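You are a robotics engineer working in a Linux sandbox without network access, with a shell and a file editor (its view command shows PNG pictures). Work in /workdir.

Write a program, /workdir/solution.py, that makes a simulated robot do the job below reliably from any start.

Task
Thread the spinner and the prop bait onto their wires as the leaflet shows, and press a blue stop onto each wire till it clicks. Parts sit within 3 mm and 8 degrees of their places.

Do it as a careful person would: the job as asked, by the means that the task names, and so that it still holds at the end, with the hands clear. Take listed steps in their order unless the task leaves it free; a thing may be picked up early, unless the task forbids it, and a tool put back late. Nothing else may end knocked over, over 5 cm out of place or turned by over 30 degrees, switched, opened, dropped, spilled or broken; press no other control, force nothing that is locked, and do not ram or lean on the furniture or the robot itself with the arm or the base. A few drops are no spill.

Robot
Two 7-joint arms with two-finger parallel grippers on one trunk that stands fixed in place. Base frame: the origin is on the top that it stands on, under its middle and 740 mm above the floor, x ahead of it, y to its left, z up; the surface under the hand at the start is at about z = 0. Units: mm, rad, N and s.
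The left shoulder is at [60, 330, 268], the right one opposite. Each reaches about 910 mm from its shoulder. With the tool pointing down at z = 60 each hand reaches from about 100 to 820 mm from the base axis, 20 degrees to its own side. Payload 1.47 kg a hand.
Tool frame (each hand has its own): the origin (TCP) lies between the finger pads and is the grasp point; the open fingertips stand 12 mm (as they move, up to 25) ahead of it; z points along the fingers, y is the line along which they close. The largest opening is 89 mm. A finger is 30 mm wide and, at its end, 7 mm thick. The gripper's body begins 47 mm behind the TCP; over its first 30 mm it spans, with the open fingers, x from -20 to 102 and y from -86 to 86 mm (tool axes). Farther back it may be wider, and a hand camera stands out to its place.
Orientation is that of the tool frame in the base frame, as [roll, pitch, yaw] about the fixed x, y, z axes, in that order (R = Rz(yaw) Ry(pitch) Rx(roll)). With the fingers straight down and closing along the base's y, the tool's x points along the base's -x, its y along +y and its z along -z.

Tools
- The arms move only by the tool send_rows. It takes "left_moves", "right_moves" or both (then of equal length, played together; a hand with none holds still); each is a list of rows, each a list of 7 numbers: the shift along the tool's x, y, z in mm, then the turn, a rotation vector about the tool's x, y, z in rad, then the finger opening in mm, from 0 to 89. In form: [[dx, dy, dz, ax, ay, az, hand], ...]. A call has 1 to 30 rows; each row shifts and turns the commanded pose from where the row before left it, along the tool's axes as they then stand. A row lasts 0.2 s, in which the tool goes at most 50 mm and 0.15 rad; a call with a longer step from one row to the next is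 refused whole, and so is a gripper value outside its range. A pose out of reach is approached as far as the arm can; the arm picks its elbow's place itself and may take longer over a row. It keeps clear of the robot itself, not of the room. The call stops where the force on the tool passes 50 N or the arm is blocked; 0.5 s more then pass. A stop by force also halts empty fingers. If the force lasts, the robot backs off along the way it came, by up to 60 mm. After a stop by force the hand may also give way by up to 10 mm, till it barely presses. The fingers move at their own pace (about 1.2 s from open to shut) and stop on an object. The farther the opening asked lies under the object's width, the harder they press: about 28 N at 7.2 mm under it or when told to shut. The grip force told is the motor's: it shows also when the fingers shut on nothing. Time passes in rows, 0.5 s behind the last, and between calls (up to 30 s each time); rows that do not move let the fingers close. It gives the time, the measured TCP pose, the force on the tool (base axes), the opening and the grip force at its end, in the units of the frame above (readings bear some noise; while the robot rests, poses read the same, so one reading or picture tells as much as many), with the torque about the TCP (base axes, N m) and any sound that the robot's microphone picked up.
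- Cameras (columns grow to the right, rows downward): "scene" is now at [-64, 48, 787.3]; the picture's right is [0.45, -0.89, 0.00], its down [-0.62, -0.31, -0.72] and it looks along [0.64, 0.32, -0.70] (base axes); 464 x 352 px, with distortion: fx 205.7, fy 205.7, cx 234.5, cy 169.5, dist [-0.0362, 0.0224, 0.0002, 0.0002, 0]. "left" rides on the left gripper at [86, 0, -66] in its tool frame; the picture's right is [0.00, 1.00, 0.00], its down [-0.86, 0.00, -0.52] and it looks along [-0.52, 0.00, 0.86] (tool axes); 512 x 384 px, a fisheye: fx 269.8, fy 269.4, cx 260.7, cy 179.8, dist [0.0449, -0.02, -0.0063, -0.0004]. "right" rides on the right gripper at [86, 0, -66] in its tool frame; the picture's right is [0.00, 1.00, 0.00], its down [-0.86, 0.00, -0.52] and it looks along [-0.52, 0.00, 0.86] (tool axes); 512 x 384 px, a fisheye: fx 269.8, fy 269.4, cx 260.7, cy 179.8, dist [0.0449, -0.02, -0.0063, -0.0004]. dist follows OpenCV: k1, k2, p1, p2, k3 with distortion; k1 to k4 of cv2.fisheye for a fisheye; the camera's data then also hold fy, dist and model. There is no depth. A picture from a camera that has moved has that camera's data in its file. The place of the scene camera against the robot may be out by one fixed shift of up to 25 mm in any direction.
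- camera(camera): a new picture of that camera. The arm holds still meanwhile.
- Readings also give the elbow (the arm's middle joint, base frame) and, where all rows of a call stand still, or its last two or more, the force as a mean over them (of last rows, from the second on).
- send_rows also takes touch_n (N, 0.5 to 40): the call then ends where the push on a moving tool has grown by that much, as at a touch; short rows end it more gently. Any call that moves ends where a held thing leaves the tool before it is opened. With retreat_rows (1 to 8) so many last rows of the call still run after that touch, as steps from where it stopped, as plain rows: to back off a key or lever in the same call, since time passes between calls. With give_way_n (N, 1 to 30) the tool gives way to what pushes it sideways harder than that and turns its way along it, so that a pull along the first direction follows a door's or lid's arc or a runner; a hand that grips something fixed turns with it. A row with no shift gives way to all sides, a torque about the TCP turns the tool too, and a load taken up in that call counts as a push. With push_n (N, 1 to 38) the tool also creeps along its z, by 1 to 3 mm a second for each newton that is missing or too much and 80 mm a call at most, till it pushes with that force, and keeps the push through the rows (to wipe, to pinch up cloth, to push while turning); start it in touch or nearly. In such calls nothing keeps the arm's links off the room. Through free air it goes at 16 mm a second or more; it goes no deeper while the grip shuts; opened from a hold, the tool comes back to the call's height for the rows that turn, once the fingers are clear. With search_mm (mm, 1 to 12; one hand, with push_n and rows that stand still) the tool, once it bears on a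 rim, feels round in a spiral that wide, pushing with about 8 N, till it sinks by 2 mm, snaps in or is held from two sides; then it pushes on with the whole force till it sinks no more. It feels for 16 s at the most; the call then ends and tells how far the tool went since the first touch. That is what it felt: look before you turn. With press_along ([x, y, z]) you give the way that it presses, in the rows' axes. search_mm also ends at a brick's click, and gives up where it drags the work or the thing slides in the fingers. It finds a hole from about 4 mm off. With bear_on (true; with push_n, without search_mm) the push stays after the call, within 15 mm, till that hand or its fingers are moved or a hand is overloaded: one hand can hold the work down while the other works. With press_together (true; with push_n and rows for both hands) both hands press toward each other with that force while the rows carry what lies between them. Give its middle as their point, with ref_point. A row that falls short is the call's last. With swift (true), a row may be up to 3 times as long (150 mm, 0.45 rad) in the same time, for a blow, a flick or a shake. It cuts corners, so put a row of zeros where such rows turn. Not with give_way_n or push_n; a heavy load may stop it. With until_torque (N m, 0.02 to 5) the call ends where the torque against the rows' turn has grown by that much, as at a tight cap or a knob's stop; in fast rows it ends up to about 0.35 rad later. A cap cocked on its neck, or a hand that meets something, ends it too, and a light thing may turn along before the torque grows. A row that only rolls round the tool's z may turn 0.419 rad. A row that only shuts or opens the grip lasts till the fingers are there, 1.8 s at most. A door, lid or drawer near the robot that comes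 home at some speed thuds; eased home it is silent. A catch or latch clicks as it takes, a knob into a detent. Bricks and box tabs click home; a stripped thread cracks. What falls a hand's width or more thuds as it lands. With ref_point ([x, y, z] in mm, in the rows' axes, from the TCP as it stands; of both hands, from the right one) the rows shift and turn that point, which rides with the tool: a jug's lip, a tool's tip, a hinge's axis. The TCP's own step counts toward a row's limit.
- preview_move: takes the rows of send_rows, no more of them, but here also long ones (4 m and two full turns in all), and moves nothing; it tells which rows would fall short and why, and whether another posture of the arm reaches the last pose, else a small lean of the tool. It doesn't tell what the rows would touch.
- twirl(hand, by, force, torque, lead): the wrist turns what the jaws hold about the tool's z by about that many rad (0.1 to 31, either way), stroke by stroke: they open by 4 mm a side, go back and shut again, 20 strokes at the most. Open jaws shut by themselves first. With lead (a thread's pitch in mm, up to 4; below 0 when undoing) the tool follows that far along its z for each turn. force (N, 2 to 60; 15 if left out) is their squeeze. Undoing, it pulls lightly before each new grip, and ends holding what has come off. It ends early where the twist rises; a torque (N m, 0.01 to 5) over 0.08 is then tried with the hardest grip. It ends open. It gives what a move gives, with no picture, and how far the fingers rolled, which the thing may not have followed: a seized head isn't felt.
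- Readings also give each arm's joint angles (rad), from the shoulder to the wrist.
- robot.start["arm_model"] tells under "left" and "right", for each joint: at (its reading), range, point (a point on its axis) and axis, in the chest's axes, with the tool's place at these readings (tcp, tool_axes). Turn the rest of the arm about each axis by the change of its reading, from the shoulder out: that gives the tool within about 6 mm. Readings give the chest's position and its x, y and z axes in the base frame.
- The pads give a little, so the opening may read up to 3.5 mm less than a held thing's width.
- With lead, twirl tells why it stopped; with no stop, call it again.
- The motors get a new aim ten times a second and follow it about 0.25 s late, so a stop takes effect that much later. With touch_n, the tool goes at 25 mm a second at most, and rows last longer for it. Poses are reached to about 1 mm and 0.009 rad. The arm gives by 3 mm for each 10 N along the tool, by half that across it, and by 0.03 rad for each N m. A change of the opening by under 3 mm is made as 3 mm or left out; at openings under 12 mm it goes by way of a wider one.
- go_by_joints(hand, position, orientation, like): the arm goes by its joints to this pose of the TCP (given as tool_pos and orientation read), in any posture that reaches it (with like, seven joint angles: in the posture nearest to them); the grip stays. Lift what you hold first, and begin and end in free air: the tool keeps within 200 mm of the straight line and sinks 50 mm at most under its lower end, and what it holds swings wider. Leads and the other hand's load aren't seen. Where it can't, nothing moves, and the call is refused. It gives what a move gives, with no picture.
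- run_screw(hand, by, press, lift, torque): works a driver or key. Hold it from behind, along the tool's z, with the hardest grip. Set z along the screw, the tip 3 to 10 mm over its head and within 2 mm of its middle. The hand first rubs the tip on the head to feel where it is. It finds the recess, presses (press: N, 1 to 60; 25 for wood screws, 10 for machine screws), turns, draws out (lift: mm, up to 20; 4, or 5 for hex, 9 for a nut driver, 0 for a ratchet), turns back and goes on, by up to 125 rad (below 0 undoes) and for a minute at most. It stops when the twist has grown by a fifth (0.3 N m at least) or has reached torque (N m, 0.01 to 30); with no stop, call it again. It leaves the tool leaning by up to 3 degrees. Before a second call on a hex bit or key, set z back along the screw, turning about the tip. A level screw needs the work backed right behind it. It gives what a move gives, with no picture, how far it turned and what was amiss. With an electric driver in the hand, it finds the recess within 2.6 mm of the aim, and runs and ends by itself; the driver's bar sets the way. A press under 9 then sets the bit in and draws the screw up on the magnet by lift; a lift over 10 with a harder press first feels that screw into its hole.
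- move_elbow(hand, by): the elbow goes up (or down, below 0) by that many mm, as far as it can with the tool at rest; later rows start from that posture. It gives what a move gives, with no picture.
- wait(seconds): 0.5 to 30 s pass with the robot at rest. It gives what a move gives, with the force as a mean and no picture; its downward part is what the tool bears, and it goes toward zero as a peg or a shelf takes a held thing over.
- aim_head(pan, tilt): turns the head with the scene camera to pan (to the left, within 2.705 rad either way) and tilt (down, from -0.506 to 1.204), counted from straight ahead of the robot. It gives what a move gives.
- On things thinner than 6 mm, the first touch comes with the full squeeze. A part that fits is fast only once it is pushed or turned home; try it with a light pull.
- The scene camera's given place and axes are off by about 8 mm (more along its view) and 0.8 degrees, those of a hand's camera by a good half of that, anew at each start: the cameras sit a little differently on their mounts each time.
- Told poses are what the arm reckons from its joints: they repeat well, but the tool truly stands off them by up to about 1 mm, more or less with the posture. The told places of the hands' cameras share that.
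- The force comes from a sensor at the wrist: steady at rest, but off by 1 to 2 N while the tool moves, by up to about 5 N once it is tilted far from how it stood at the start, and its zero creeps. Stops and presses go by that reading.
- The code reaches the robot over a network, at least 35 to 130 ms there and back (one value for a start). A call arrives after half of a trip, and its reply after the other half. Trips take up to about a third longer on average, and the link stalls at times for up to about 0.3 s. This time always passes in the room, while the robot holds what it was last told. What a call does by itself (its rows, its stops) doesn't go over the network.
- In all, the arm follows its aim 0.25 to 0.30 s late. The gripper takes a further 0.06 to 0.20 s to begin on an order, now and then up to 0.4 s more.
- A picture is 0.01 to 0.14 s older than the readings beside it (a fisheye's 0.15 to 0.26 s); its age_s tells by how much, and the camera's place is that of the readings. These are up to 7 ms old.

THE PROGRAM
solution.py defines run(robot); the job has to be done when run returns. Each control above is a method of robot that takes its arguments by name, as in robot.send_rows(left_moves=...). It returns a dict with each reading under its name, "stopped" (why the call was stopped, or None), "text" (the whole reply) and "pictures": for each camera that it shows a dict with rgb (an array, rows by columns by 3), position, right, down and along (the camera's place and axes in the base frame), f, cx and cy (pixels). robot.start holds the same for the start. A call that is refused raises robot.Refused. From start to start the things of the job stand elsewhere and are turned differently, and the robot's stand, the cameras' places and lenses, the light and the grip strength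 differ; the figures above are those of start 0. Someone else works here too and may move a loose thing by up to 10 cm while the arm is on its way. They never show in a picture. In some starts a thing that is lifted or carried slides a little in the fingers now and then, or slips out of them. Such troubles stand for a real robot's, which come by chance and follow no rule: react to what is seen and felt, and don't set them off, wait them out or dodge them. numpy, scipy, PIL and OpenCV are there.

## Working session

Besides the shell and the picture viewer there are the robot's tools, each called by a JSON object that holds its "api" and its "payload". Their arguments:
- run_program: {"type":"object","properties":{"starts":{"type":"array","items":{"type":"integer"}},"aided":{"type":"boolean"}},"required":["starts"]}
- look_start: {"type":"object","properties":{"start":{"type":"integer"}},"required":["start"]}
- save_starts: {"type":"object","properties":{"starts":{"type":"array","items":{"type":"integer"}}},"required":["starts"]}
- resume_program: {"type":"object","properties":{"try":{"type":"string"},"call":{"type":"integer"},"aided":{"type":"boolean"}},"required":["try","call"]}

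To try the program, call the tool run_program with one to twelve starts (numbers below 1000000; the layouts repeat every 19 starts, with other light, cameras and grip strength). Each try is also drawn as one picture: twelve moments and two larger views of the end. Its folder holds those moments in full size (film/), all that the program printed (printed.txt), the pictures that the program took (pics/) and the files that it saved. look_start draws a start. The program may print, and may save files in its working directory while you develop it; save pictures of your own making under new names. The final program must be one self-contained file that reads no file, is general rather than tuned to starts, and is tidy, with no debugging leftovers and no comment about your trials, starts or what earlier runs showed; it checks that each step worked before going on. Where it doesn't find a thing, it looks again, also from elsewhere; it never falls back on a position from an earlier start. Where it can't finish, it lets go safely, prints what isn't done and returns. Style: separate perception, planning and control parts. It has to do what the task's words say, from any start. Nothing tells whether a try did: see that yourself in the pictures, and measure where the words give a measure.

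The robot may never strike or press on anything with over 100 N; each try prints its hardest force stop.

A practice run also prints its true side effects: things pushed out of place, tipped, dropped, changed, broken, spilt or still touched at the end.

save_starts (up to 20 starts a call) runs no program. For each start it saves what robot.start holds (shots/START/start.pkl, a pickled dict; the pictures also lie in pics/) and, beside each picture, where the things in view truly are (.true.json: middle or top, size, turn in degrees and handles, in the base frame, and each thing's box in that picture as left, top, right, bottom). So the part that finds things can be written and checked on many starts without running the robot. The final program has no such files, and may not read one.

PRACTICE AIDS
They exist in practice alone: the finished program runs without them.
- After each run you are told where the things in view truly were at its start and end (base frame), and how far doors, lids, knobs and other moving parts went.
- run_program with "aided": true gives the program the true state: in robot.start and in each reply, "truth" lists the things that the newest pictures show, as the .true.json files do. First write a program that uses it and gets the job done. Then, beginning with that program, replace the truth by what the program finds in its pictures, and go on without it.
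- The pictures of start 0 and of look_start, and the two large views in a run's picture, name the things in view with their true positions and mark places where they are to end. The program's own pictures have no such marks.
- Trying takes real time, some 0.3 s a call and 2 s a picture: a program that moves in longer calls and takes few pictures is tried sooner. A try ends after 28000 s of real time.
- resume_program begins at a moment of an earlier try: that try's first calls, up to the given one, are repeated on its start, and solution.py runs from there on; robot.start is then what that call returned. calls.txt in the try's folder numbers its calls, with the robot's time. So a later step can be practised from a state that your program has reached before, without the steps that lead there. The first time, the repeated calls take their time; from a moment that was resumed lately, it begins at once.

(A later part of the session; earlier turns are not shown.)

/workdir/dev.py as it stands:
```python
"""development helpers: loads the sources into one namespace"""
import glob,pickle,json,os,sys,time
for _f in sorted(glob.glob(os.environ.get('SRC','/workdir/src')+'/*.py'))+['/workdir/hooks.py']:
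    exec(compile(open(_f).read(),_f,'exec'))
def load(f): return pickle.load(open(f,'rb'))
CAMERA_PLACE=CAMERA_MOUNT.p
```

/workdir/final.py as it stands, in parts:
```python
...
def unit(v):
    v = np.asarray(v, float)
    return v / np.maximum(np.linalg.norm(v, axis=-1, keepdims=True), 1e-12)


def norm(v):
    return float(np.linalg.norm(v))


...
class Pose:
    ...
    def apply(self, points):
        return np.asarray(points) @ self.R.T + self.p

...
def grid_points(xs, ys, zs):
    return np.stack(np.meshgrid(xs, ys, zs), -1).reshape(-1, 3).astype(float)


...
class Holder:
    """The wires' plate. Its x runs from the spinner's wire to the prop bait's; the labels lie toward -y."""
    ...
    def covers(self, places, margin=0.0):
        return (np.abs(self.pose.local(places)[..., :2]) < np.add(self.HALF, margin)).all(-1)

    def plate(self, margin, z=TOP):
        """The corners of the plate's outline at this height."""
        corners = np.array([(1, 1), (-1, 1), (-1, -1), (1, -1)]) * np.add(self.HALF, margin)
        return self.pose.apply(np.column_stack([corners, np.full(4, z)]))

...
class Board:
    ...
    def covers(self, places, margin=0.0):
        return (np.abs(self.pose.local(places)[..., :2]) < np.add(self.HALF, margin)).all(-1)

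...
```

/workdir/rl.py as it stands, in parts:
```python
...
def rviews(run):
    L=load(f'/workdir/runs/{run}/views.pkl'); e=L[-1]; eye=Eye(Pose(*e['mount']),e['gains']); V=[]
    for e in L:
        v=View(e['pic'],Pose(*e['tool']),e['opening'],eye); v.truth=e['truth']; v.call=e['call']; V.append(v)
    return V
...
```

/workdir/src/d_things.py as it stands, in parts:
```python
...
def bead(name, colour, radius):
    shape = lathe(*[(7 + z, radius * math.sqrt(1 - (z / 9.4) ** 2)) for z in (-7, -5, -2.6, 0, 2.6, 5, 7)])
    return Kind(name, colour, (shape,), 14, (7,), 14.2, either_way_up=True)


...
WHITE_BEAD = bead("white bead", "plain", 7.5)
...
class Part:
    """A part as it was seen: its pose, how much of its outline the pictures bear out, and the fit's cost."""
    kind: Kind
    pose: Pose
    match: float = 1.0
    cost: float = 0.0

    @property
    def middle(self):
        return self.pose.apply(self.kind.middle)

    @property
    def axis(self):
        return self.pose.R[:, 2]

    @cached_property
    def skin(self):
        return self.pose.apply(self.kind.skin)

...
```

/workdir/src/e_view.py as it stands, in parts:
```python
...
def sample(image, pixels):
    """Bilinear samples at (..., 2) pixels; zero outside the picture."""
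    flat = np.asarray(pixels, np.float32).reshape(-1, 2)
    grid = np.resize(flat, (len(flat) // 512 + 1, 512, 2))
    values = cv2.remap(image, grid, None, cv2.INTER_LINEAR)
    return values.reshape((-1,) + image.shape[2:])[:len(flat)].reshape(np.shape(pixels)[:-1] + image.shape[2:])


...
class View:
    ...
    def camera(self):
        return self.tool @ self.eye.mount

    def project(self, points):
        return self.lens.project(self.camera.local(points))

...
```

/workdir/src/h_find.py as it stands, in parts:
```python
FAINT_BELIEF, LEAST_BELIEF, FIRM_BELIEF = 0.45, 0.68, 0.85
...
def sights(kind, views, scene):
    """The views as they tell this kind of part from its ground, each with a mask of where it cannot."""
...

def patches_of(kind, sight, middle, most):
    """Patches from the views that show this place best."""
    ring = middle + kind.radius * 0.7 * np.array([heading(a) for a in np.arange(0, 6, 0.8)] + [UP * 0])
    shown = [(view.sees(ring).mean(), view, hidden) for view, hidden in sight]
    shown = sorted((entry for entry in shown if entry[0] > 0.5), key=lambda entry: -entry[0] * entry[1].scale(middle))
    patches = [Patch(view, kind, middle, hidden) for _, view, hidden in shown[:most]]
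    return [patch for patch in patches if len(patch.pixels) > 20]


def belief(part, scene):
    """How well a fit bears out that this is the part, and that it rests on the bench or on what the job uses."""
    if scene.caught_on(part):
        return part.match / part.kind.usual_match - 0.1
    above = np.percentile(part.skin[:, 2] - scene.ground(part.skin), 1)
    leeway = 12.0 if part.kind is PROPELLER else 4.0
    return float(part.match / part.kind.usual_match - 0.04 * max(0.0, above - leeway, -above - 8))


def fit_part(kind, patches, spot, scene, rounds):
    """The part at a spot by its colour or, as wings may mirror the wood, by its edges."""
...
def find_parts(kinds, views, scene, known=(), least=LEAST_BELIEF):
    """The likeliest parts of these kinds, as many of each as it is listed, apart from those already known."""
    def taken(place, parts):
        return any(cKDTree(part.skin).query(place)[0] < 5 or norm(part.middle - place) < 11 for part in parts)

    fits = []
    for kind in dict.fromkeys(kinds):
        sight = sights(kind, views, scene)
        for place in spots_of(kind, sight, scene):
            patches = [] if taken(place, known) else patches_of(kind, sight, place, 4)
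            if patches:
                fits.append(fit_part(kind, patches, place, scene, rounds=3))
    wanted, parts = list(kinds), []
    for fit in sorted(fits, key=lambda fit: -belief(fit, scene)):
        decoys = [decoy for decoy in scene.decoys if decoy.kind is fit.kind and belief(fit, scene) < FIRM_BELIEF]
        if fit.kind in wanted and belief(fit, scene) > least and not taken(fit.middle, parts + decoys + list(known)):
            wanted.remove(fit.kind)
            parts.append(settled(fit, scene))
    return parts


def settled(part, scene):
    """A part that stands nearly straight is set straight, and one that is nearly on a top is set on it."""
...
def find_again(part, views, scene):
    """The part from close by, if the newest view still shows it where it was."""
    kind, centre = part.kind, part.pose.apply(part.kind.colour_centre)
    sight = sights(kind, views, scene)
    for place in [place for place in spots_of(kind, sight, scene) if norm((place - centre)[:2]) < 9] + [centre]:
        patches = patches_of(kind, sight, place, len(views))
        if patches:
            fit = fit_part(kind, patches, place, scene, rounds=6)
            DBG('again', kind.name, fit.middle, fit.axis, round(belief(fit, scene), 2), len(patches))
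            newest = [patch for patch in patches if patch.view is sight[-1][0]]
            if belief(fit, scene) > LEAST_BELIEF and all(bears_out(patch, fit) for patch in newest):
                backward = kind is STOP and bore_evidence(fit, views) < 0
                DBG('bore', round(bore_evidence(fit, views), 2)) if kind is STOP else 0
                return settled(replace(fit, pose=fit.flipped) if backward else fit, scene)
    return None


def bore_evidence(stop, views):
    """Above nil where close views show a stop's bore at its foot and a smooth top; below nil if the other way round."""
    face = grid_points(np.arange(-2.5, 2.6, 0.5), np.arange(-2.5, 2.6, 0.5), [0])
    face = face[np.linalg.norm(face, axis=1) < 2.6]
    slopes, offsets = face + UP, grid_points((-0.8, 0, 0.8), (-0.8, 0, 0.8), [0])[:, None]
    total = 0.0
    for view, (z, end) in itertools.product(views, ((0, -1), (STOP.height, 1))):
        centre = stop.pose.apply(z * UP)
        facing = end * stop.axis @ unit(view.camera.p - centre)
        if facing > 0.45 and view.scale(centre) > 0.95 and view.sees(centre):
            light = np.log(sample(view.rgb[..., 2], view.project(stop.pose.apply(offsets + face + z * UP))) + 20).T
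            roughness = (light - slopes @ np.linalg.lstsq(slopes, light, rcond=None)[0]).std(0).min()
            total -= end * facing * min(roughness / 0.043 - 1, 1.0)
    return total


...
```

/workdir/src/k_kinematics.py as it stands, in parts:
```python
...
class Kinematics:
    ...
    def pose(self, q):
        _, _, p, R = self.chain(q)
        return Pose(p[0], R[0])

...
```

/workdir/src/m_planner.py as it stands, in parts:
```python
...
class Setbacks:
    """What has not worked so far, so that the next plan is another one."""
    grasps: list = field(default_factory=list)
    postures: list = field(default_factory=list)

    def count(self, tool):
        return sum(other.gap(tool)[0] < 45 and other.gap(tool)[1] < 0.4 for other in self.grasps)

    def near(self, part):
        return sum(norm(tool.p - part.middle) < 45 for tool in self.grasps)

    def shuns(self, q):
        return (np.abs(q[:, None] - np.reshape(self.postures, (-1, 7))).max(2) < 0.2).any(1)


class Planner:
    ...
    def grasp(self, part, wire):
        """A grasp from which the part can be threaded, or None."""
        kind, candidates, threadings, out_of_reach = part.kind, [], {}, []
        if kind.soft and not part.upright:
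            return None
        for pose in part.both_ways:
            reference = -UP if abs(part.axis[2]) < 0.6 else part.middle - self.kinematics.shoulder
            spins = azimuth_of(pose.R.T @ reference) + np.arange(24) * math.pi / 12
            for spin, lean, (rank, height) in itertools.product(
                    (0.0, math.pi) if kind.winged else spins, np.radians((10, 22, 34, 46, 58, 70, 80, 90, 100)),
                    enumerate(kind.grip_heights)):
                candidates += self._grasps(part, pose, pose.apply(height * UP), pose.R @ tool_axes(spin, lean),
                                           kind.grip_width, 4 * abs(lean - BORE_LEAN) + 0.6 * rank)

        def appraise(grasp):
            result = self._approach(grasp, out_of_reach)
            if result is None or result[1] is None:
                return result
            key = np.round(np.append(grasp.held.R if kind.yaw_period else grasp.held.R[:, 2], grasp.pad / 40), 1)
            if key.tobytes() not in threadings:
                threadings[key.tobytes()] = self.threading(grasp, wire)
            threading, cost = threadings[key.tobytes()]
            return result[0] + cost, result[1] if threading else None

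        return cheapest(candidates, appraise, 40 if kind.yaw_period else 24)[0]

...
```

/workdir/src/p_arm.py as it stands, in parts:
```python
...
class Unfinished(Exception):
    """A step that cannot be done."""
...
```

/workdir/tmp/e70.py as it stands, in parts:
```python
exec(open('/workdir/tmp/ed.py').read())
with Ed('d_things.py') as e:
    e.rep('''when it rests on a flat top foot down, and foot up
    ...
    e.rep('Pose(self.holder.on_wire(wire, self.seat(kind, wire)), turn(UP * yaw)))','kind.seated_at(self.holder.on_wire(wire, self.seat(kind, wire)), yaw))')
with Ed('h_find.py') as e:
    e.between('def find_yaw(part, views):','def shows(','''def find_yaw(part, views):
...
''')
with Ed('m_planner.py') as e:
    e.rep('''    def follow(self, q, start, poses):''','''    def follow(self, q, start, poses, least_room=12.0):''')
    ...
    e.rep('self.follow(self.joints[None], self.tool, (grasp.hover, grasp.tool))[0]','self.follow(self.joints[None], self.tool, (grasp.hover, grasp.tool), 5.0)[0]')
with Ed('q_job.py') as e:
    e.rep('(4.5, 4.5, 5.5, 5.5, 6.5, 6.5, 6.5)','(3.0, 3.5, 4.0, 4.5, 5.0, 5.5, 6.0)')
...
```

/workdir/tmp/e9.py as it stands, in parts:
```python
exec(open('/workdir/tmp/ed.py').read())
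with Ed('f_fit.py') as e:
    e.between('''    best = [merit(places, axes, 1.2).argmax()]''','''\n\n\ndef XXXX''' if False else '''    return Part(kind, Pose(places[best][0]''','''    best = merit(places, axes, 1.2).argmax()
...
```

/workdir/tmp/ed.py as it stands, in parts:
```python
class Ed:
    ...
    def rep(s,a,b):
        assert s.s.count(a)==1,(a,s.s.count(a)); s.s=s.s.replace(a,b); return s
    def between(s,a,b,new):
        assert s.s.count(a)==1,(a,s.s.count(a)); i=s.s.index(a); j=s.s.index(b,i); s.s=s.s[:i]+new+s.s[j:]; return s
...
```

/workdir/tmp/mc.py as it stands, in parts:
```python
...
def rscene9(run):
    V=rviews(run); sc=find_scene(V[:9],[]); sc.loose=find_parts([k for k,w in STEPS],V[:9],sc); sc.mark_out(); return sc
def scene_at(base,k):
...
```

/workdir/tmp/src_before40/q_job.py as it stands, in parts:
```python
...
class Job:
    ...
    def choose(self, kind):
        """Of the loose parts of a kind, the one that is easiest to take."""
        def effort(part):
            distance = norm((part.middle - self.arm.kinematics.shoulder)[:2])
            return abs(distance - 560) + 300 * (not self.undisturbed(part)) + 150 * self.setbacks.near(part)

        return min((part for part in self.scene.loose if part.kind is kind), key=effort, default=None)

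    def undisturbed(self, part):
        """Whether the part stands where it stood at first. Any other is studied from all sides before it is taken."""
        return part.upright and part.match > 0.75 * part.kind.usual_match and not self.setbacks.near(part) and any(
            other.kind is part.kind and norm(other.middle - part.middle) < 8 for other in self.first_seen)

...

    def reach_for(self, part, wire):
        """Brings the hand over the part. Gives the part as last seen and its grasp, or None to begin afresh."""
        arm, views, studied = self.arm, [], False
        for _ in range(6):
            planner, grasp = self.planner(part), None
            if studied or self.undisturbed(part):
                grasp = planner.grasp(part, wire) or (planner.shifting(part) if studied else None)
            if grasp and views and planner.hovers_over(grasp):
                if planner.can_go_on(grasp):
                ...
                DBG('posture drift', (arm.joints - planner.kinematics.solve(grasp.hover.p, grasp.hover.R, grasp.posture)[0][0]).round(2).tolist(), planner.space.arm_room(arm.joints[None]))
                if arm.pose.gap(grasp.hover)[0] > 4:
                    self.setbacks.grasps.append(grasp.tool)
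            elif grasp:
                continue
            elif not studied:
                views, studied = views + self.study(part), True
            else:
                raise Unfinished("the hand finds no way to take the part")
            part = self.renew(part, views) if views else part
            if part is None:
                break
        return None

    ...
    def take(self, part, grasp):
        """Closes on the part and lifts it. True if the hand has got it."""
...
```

```bash
cd /workdir; python - <<'E'
exec(open('/workdir/tmp/ed.py').read())
with Ed('d_things.py') as e:
    e.rep('''    cost: float = 0.0

    @property
    def middle(self):
        return self.pose.apply''','''    cost: float = 0.0
    bore_known: bool = True

    @property
    def middle(self):
        return self.pose.apply''')
with Ed('f_fit.py') as e:
    e.s+='''

def roundness(places, radius, sight):
    """For many places, how well the edges in the views run round most of a ball there, however faint they are."""
    angles, total, count = np.arange(24)[:, None] * math.pi / 12, 0.0, 0.5
    for view, hidden in sight:
        rays = unit(places - view.camera.p)[:, None]
        across = unit(np.cross(rays, view.camera.R[:, 1]))
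        out = np.cos(angles) * across + np.sin(angles) * np.cross(rays, across)
        circles, round_about = places[:, None] + radius * out, np.cross(rays, out)
        pixels = [view.project(circles + 1.3 * way) for way in (out, -out, round_about, -round_about)]
        radial, along = np.abs(np.diff(sample(view.light, pixels), axis=0)[::2])
        shown = sample(view.clear * (1 - hidden), pixels[0]) > 0.9
        agreement = ndimage.uniform_filter1d(shown * (radial - along) / (radial + along + 0.04), 3, mode="wrap")
        total, count = total + np.median(agreement, 1), count + shown.mean(1)
    return total / count
'''
with Ed('h_find.py') as e:
    e.rep('''def patches_of(kind, sight, middle, most):''','''def white_beads_on_plate(sight, scene):
    """The two roundest spots on the plate. It mirrors the room, so that only its outline tells a white bead from it."""
    kind, holder, beads = WHITE_BEAD, scene.holder, []
    places = holder.pose.apply(grid_points(*(np.arange(2 - half, half - 1, 1.25) for half in holder.HALF),
                                           [holder.TOP + kind.middle[2]]))
    places = places[cKDTree(holder.points).query(places)[0] > 4]
    merit = roundness(places, 7.7, sight)
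    for _ in range(2):
        place, faith = places[merit.argmax()], min(2.4 * merit.max(), 0.98 * FIRM_BELIEF)
        beads.append(Part(kind, Pose(place - kind.middle, np.eye(3)), faith * kind.usual_match, bore_known=False))
        merit[np.linalg.norm(places - place, axis=1) < 14] = 0
    return beads


def patches_of(kind, sight, middle, most):''')
    e.rep('''        return part.match / part.kind.usual_match - 0.1
''','''        return part.match / part.kind.usual_match - 0.1
    if scene.holder.covers(part.middle, -3) and part.middle[2] < Holder.TOP + 1:
        return 0.0
''')
    e.rep('''                fits.append(fit_part(kind, patches, place, scene, rounds=3))
''','''                fits.append(fit_part(kind, patches, place, scene, rounds=3))
        if kind is WHITE_BEAD:
            fits += white_beads_on_plate(sight, scene)
''')
    e.rep('''                return settled(replace(fit, pose=fit.flipped) if backward else fit, scene)
    return None
''','''                return settled(replace(fit, pose=fit.flipped) if backward else fit, scene)
    beads = white_beads_on_plate(sight, scene) if kind is WHITE_BEAD and scene.holder.covers(centre) else []
    DBG('round', [(bead.middle, round(belief(bead, scene), 2)) for bead in beads]) if beads else 0
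    return next((bead for bead in beads if norm(bead.middle - centre) < 9 and belief(bead, scene) > LEAST_BELIEF), None)
''')
with Ed('m_planner.py') as e:
    e.rep("if kind.soft and not part.upright:","if not part.bore_known or (kind.soft and not part.upright):")
E
cat > tmp/t96.py <<'E'
__name__='x'; exec(open('/workdir/tmp/mc.py').read()); np.set_printoptions(precision=1)
run='040_start59'; V=rviews(run); base=rscene9(run); c=np.array([602,319,21.])
for k,idx in ((2,[35,36,37]),(9,range(113,119)),(9,[117,118]),(9,range(119,125)),(9,[123,124]),(9,range(125,131)),(9,[131,132,133]),(9,range(134,143)),(0,range(9))):
    sc=scene_at(base,k); vs=[V[i] for i in idx]; t=time.time()
    known=[p for p in sc.loose]
    print(list(idx),[(p.middle,round(belief(p,sc),2),p.bore_known) for p in find_parts([WHITE_BEAD]*4,vs,sc,known,FAINT_BELIEF)],round(time.time()-t,1))
    p=find_again(Part(WHITE_BEAD,Pose(c-7*UP,np.eye(3))),vs,sc); print('    again',p and (p.middle,round(belief(p,sc),2),p.bore_known))
E
python tmp/t96.py
```

```text
[35, 36, 37] [(array([470.6, 222.8,  19. ]), 1.05, True), (array([621.7, 344.3,  21. ]), 0.83, False), (array([599.9, 316.1,  21. ]), 0.49, False), (array([315.3,  96.5,   7. ]), 0.47, True)] 1.5
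    again None
[113, 114, 115, 116, 117, 118] [(array([602.4, 319.3,  21. ]), 0.83, False), (array([594.3, 250.6,  21. ]), 0.45, False)] 2.3
    again (array([604.6, 317.7,  21.4]), 0.7, True)
[117, 118] [(array([602.4, 319.3,  21. ]), 0.83, False), (array([630.2, 287.9,  28.8]), 0.59, True), (array([641.5, 348. ,  21. ]), 0.59, False)] 0.6
    again (array([603. , 315.8,  21.4]), 0.7, True)
[119, 120, 121, 122, 123, 124] [(array([602. , 318.1,  21. ]), 0.83, False)] 2.1
    again (array([602. , 318.1,  21. ]), 0.83, False)
[123, 124] [(array([602.4, 319.3,  21. ]), 0.83, False), (array([644.5, 347.3,  21. ]), 0.67, True)] 0.5
    again (array([602.4, 319.3,  21. ]), 0.83, False)
[125, 126, 127, 128, 129, 130] [(array([602.4, 319.3,  21. ]), 0.83, False), (array([597.5, 277.9,  21.4]), 0.49, True)] 2.0
    again (array([603.3, 317.6,  21.4]), 0.71, True)
[131, 132, 133] [(array([601.5, 316.9,  21. ]), 0.83, False), (array([298.8, 100.8,   7. ]), 0.51, True), (array([623.7, 346.2,  21. ]), 0.5, False), (array([353.6,  60.4,   7. ]), 0.47, True)] 0.8
    again (array([601.5, 316.9,  21. ]), 0.83, False)
[134, 135, 136, 137, 138, 139, 140, 141, 142] [(array([601.5, 316.9,  21. ]), 0.83, False), (array([354. ,  57.3,   7. ]), 0.49, True)] 3.7
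    again (array([604.5, 315.1,  21.9]), 0.75, True)
[0, 1, 2, 3, 4, 5, 6, 7, 8] [(array([406.9, 192.3,  25.8]), 0.7, True), (array([346.7,  50.2,   7. ]), 0.49, True), (array([290.2,  94.5,   7. ]), 0.47, True)] 3.6
    again None
```

```bash
cd /workdir; python - <<'E'
exec(open('/workdir/tmp/ed.py').read())
with Ed('h_find.py') as e:
    e.between('''    beads = white_beads_on_plate(sight, scene) if kind is WHITE_BEAD and''','''

def bore_evidence''','''    return None
''')
    e.rep('''    sight = sights(kind, views, scene)
    for place in [place for place in spots_of''','''    sight = sights(kind, views, scene)
    if kind is WHITE_BEAD and scene.holder.covers(centre):
        for bead in white_beads_on_plate(sight, scene):
            DBG('round', bead.middle, round(belief(bead, scene), 2))
            if norm(bead.middle - centre) < 9 and belief(bead, scene) > LEAST_BELIEF:
                return bead
    for place in [place for place in spots_of''')
with Ed('m_planner.py') as e:
    e.rep('''    postures: list = field(default_factory=list)
''','''    postures: list = field(default_factory=list)
    dead_ends: int = 0      # how often the hand found no way to a part
''')
with Ed('q_job.py') as e:
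    e.rep('''        """Of the loose parts of a kind, the one that is easiest to take."""
        def effort(part):
            distance = norm((part.middle - self.arm.kinematics.shoulder)[:2])
            return abs(distance - 560) + 300 * (not self.undisturbed(part)) + 150 * self.setbacks.near(part)
''','''        """Of the loose parts of a kind, the easiest to take; but first a stray one that the lures would come to hide."""
        def effort(part):
            distance = norm((part.middle - self.arm.kinematics.shoulder)[:2])
            stray = 0 if self.undisturbed(part) else -400 if self.scene.holder.covers(part.middle, 30) else 300
            return abs(distance - 560) + stray + 150 * self.setbacks.near(part)
''')
    e.rep('''            else:
                raise Unfinished("the hand finds no way to take the part")
''','''            else:
                return self.pass_over(part)
''')
    e.rep('''    def reach_for(self, part, wire):''','''    def pass_over(self, part):
        """What the hand finds no way to take may be no part at all, so the search goes on for a while."""
        self.scene.loose.remove(part)
        self.scene.decoys.append(part)
        self.setbacks.dead_ends += 1
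        if self.setbacks.dead_ends > 3:
            raise Unfinished("the hand finds no way to take the part")

    def reach_for(self, part, wire):''')
E
python build.py; sed -n '/def reach_for/,/def lift/p' src/q_job.py; cat tmp/NUDGE
```

```text
2963 lines; [2598]
    def reach_for(self, part, wire):
        """Brings the hand over the part. Gives the part as last seen and its grasp, or None to begin afresh."""
        arm, views, studied = self.arm, [], False
        for _ in range(6):
            planner, grasp = self.planner(part), None
            if studied or self.undisturbed(part):
                grasp = planner.grasp(part, wire) or (planner.shifting(part) if studied else None)
            if grasp and views and planner.hovers_over(grasp):
                if planner.can_go_on(grasp):
                    return part, grasp
                DBG('cannot go on to grasp', arm.joints)
                self.setbacks.grasps.append(grasp.tool)
                continue
            DBG_GRASP(self, part, grasp)
            if grasp and self.travel(grasp.aside, grasp.posture):
                arm.grip(grasp.opening)
                views += [self.view_from(grasp.aside), self.view_from(grasp.hover)]
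                DBG('posture drift', (arm.joints - planner.kinematics.solve(grasp.hover.p, grasp.hover.R, grasp.posture)[0][0]).round(2).tolist(), planner.space.arm_room(arm.joints[None]))
                if arm.pose.gap(grasp.hover)[0] > 4:
                    self.setbacks.grasps.append(grasp.tool)
            elif grasp:
                continue
            elif not studied:
                views, studied = views + self.study(part), True
            else:
                return self.pass_over(part)
            part = self.renew(part, views) if views else part
            if part is None:
                break
        return None

    def lift(self, hover, unloaded):
def _nudge(robot,n,turns):
    global find_scene
    job=Job(robot); job.steps_left=list(STEPS[n+1:]); fs0=find_scene; kind,wire=STEPS[n]
    def fs(*a):
        sc=fs0(*a)
        for k,w in STEPS[:n]: sc.stack(w,sc.seated(k,w,sc.holder.yaw))
        return sc
    find_scene=fs; job.first_survey(); print('sits',job.sits(kind,wire,()))
    def truth():
        z=job.scene.stacks[wire][-1].middle[2]; T=STATE['truth']; h=[t for t in T if t['name']=='wire holder'][0]
        t=[t for t in T if t['name'].endswith(kind.name) and abs(t['centre'][2]-z)<5 and norm(np.subtract(t['centre'],h['centre'])[:2])<70][0]
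        return round(math.degrees(wrap(math.radians(t['yaw']-h['yaw']),kind.yaw_period))),round(math.degrees(wrap(job.scene.stacks[wire][-1].yaw,kind.yaw_period))),h['centre'][:2]
    twist=job.twist
    for by in turns:
        if by:
            top=job.scene.stacks[wire][-1]; st=job.planner(top).nudging(job.scene.threaded([wire])[-1],math.radians(by)); shift=st and job.approach_holder(st,0)
            if not shift: print('no nudge',by); continue
            job.twist(0,*[shift@p for p in st.poses]); job.scene.stacks[wire].pop(); job.sits(kind,wire,st.lookouts)
        a=truth(); n0=sum('turning' in l for l in LOG); job.straighten(wire); print('by',by,a,'->',truth(),'strokes',sum('turning' in l for l in LOG)-n0)
    job.rise()
```

```bash
cd /workdir && ls && cat solution.py && ls tmp/EXP tmp/INJECT 2>&1; wc -l src/*.py; cat build.py
```

```text
__pycache__
build.py
datalib.py
dev.py
dset.py
explib.py
final.py
hooks.py
mont.py
mont2.py
pics
rl.py
runs
shots
solution.py
src
start0
tmp
tools_truth.py
view.py
exec(open('/workdir/dev.py').read())
_main=run
if os.path.exists('/workdir/tmp/EXP'): exec(open('/workdir/tmp/EXP').read())
def run(robot): dev_run(robot,_main)
ls: cannot access 'tmp/EXP': No such file or directory
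ls: cannot access 'tmp/INJECT': No such file or directory
   124 src/a_geometry.py
    26 src/b_camera.py
    58 src/c_hand.py
   149 src/d_things.py
   195 src/d_zfixtures.py
   186 src/e_view.py
   255 src/f_fit.py
    59 src/g_plan.py
   502 src/h_find.py
    90 src/k_kinematics.py
    67 src/l_space.py
   570 src/m_planner.py
   124 src/p_arm.py
   605 src/q_job.py
  3010 total
"""concatenates src/*.py into final.py without the development hooks"""
import glob,re,ast
text=''.join(open(f).read() for f in sorted(glob.glob('/workdir/src/*.py')))
lines=[l for l in text.split('\n') if not re.match(r'\s*DBG(_[A-Z]+)?\(',l)]
text='\n'.join(lines).rstrip('\n')+'\n'
assert 'DBG' not in text
ast.parse(text)
open('/workdir/final.py','w').write(text)
print(len(lines),'lines;',[i+1 for i,l in enumerate(lines) if len(l)>120])
```

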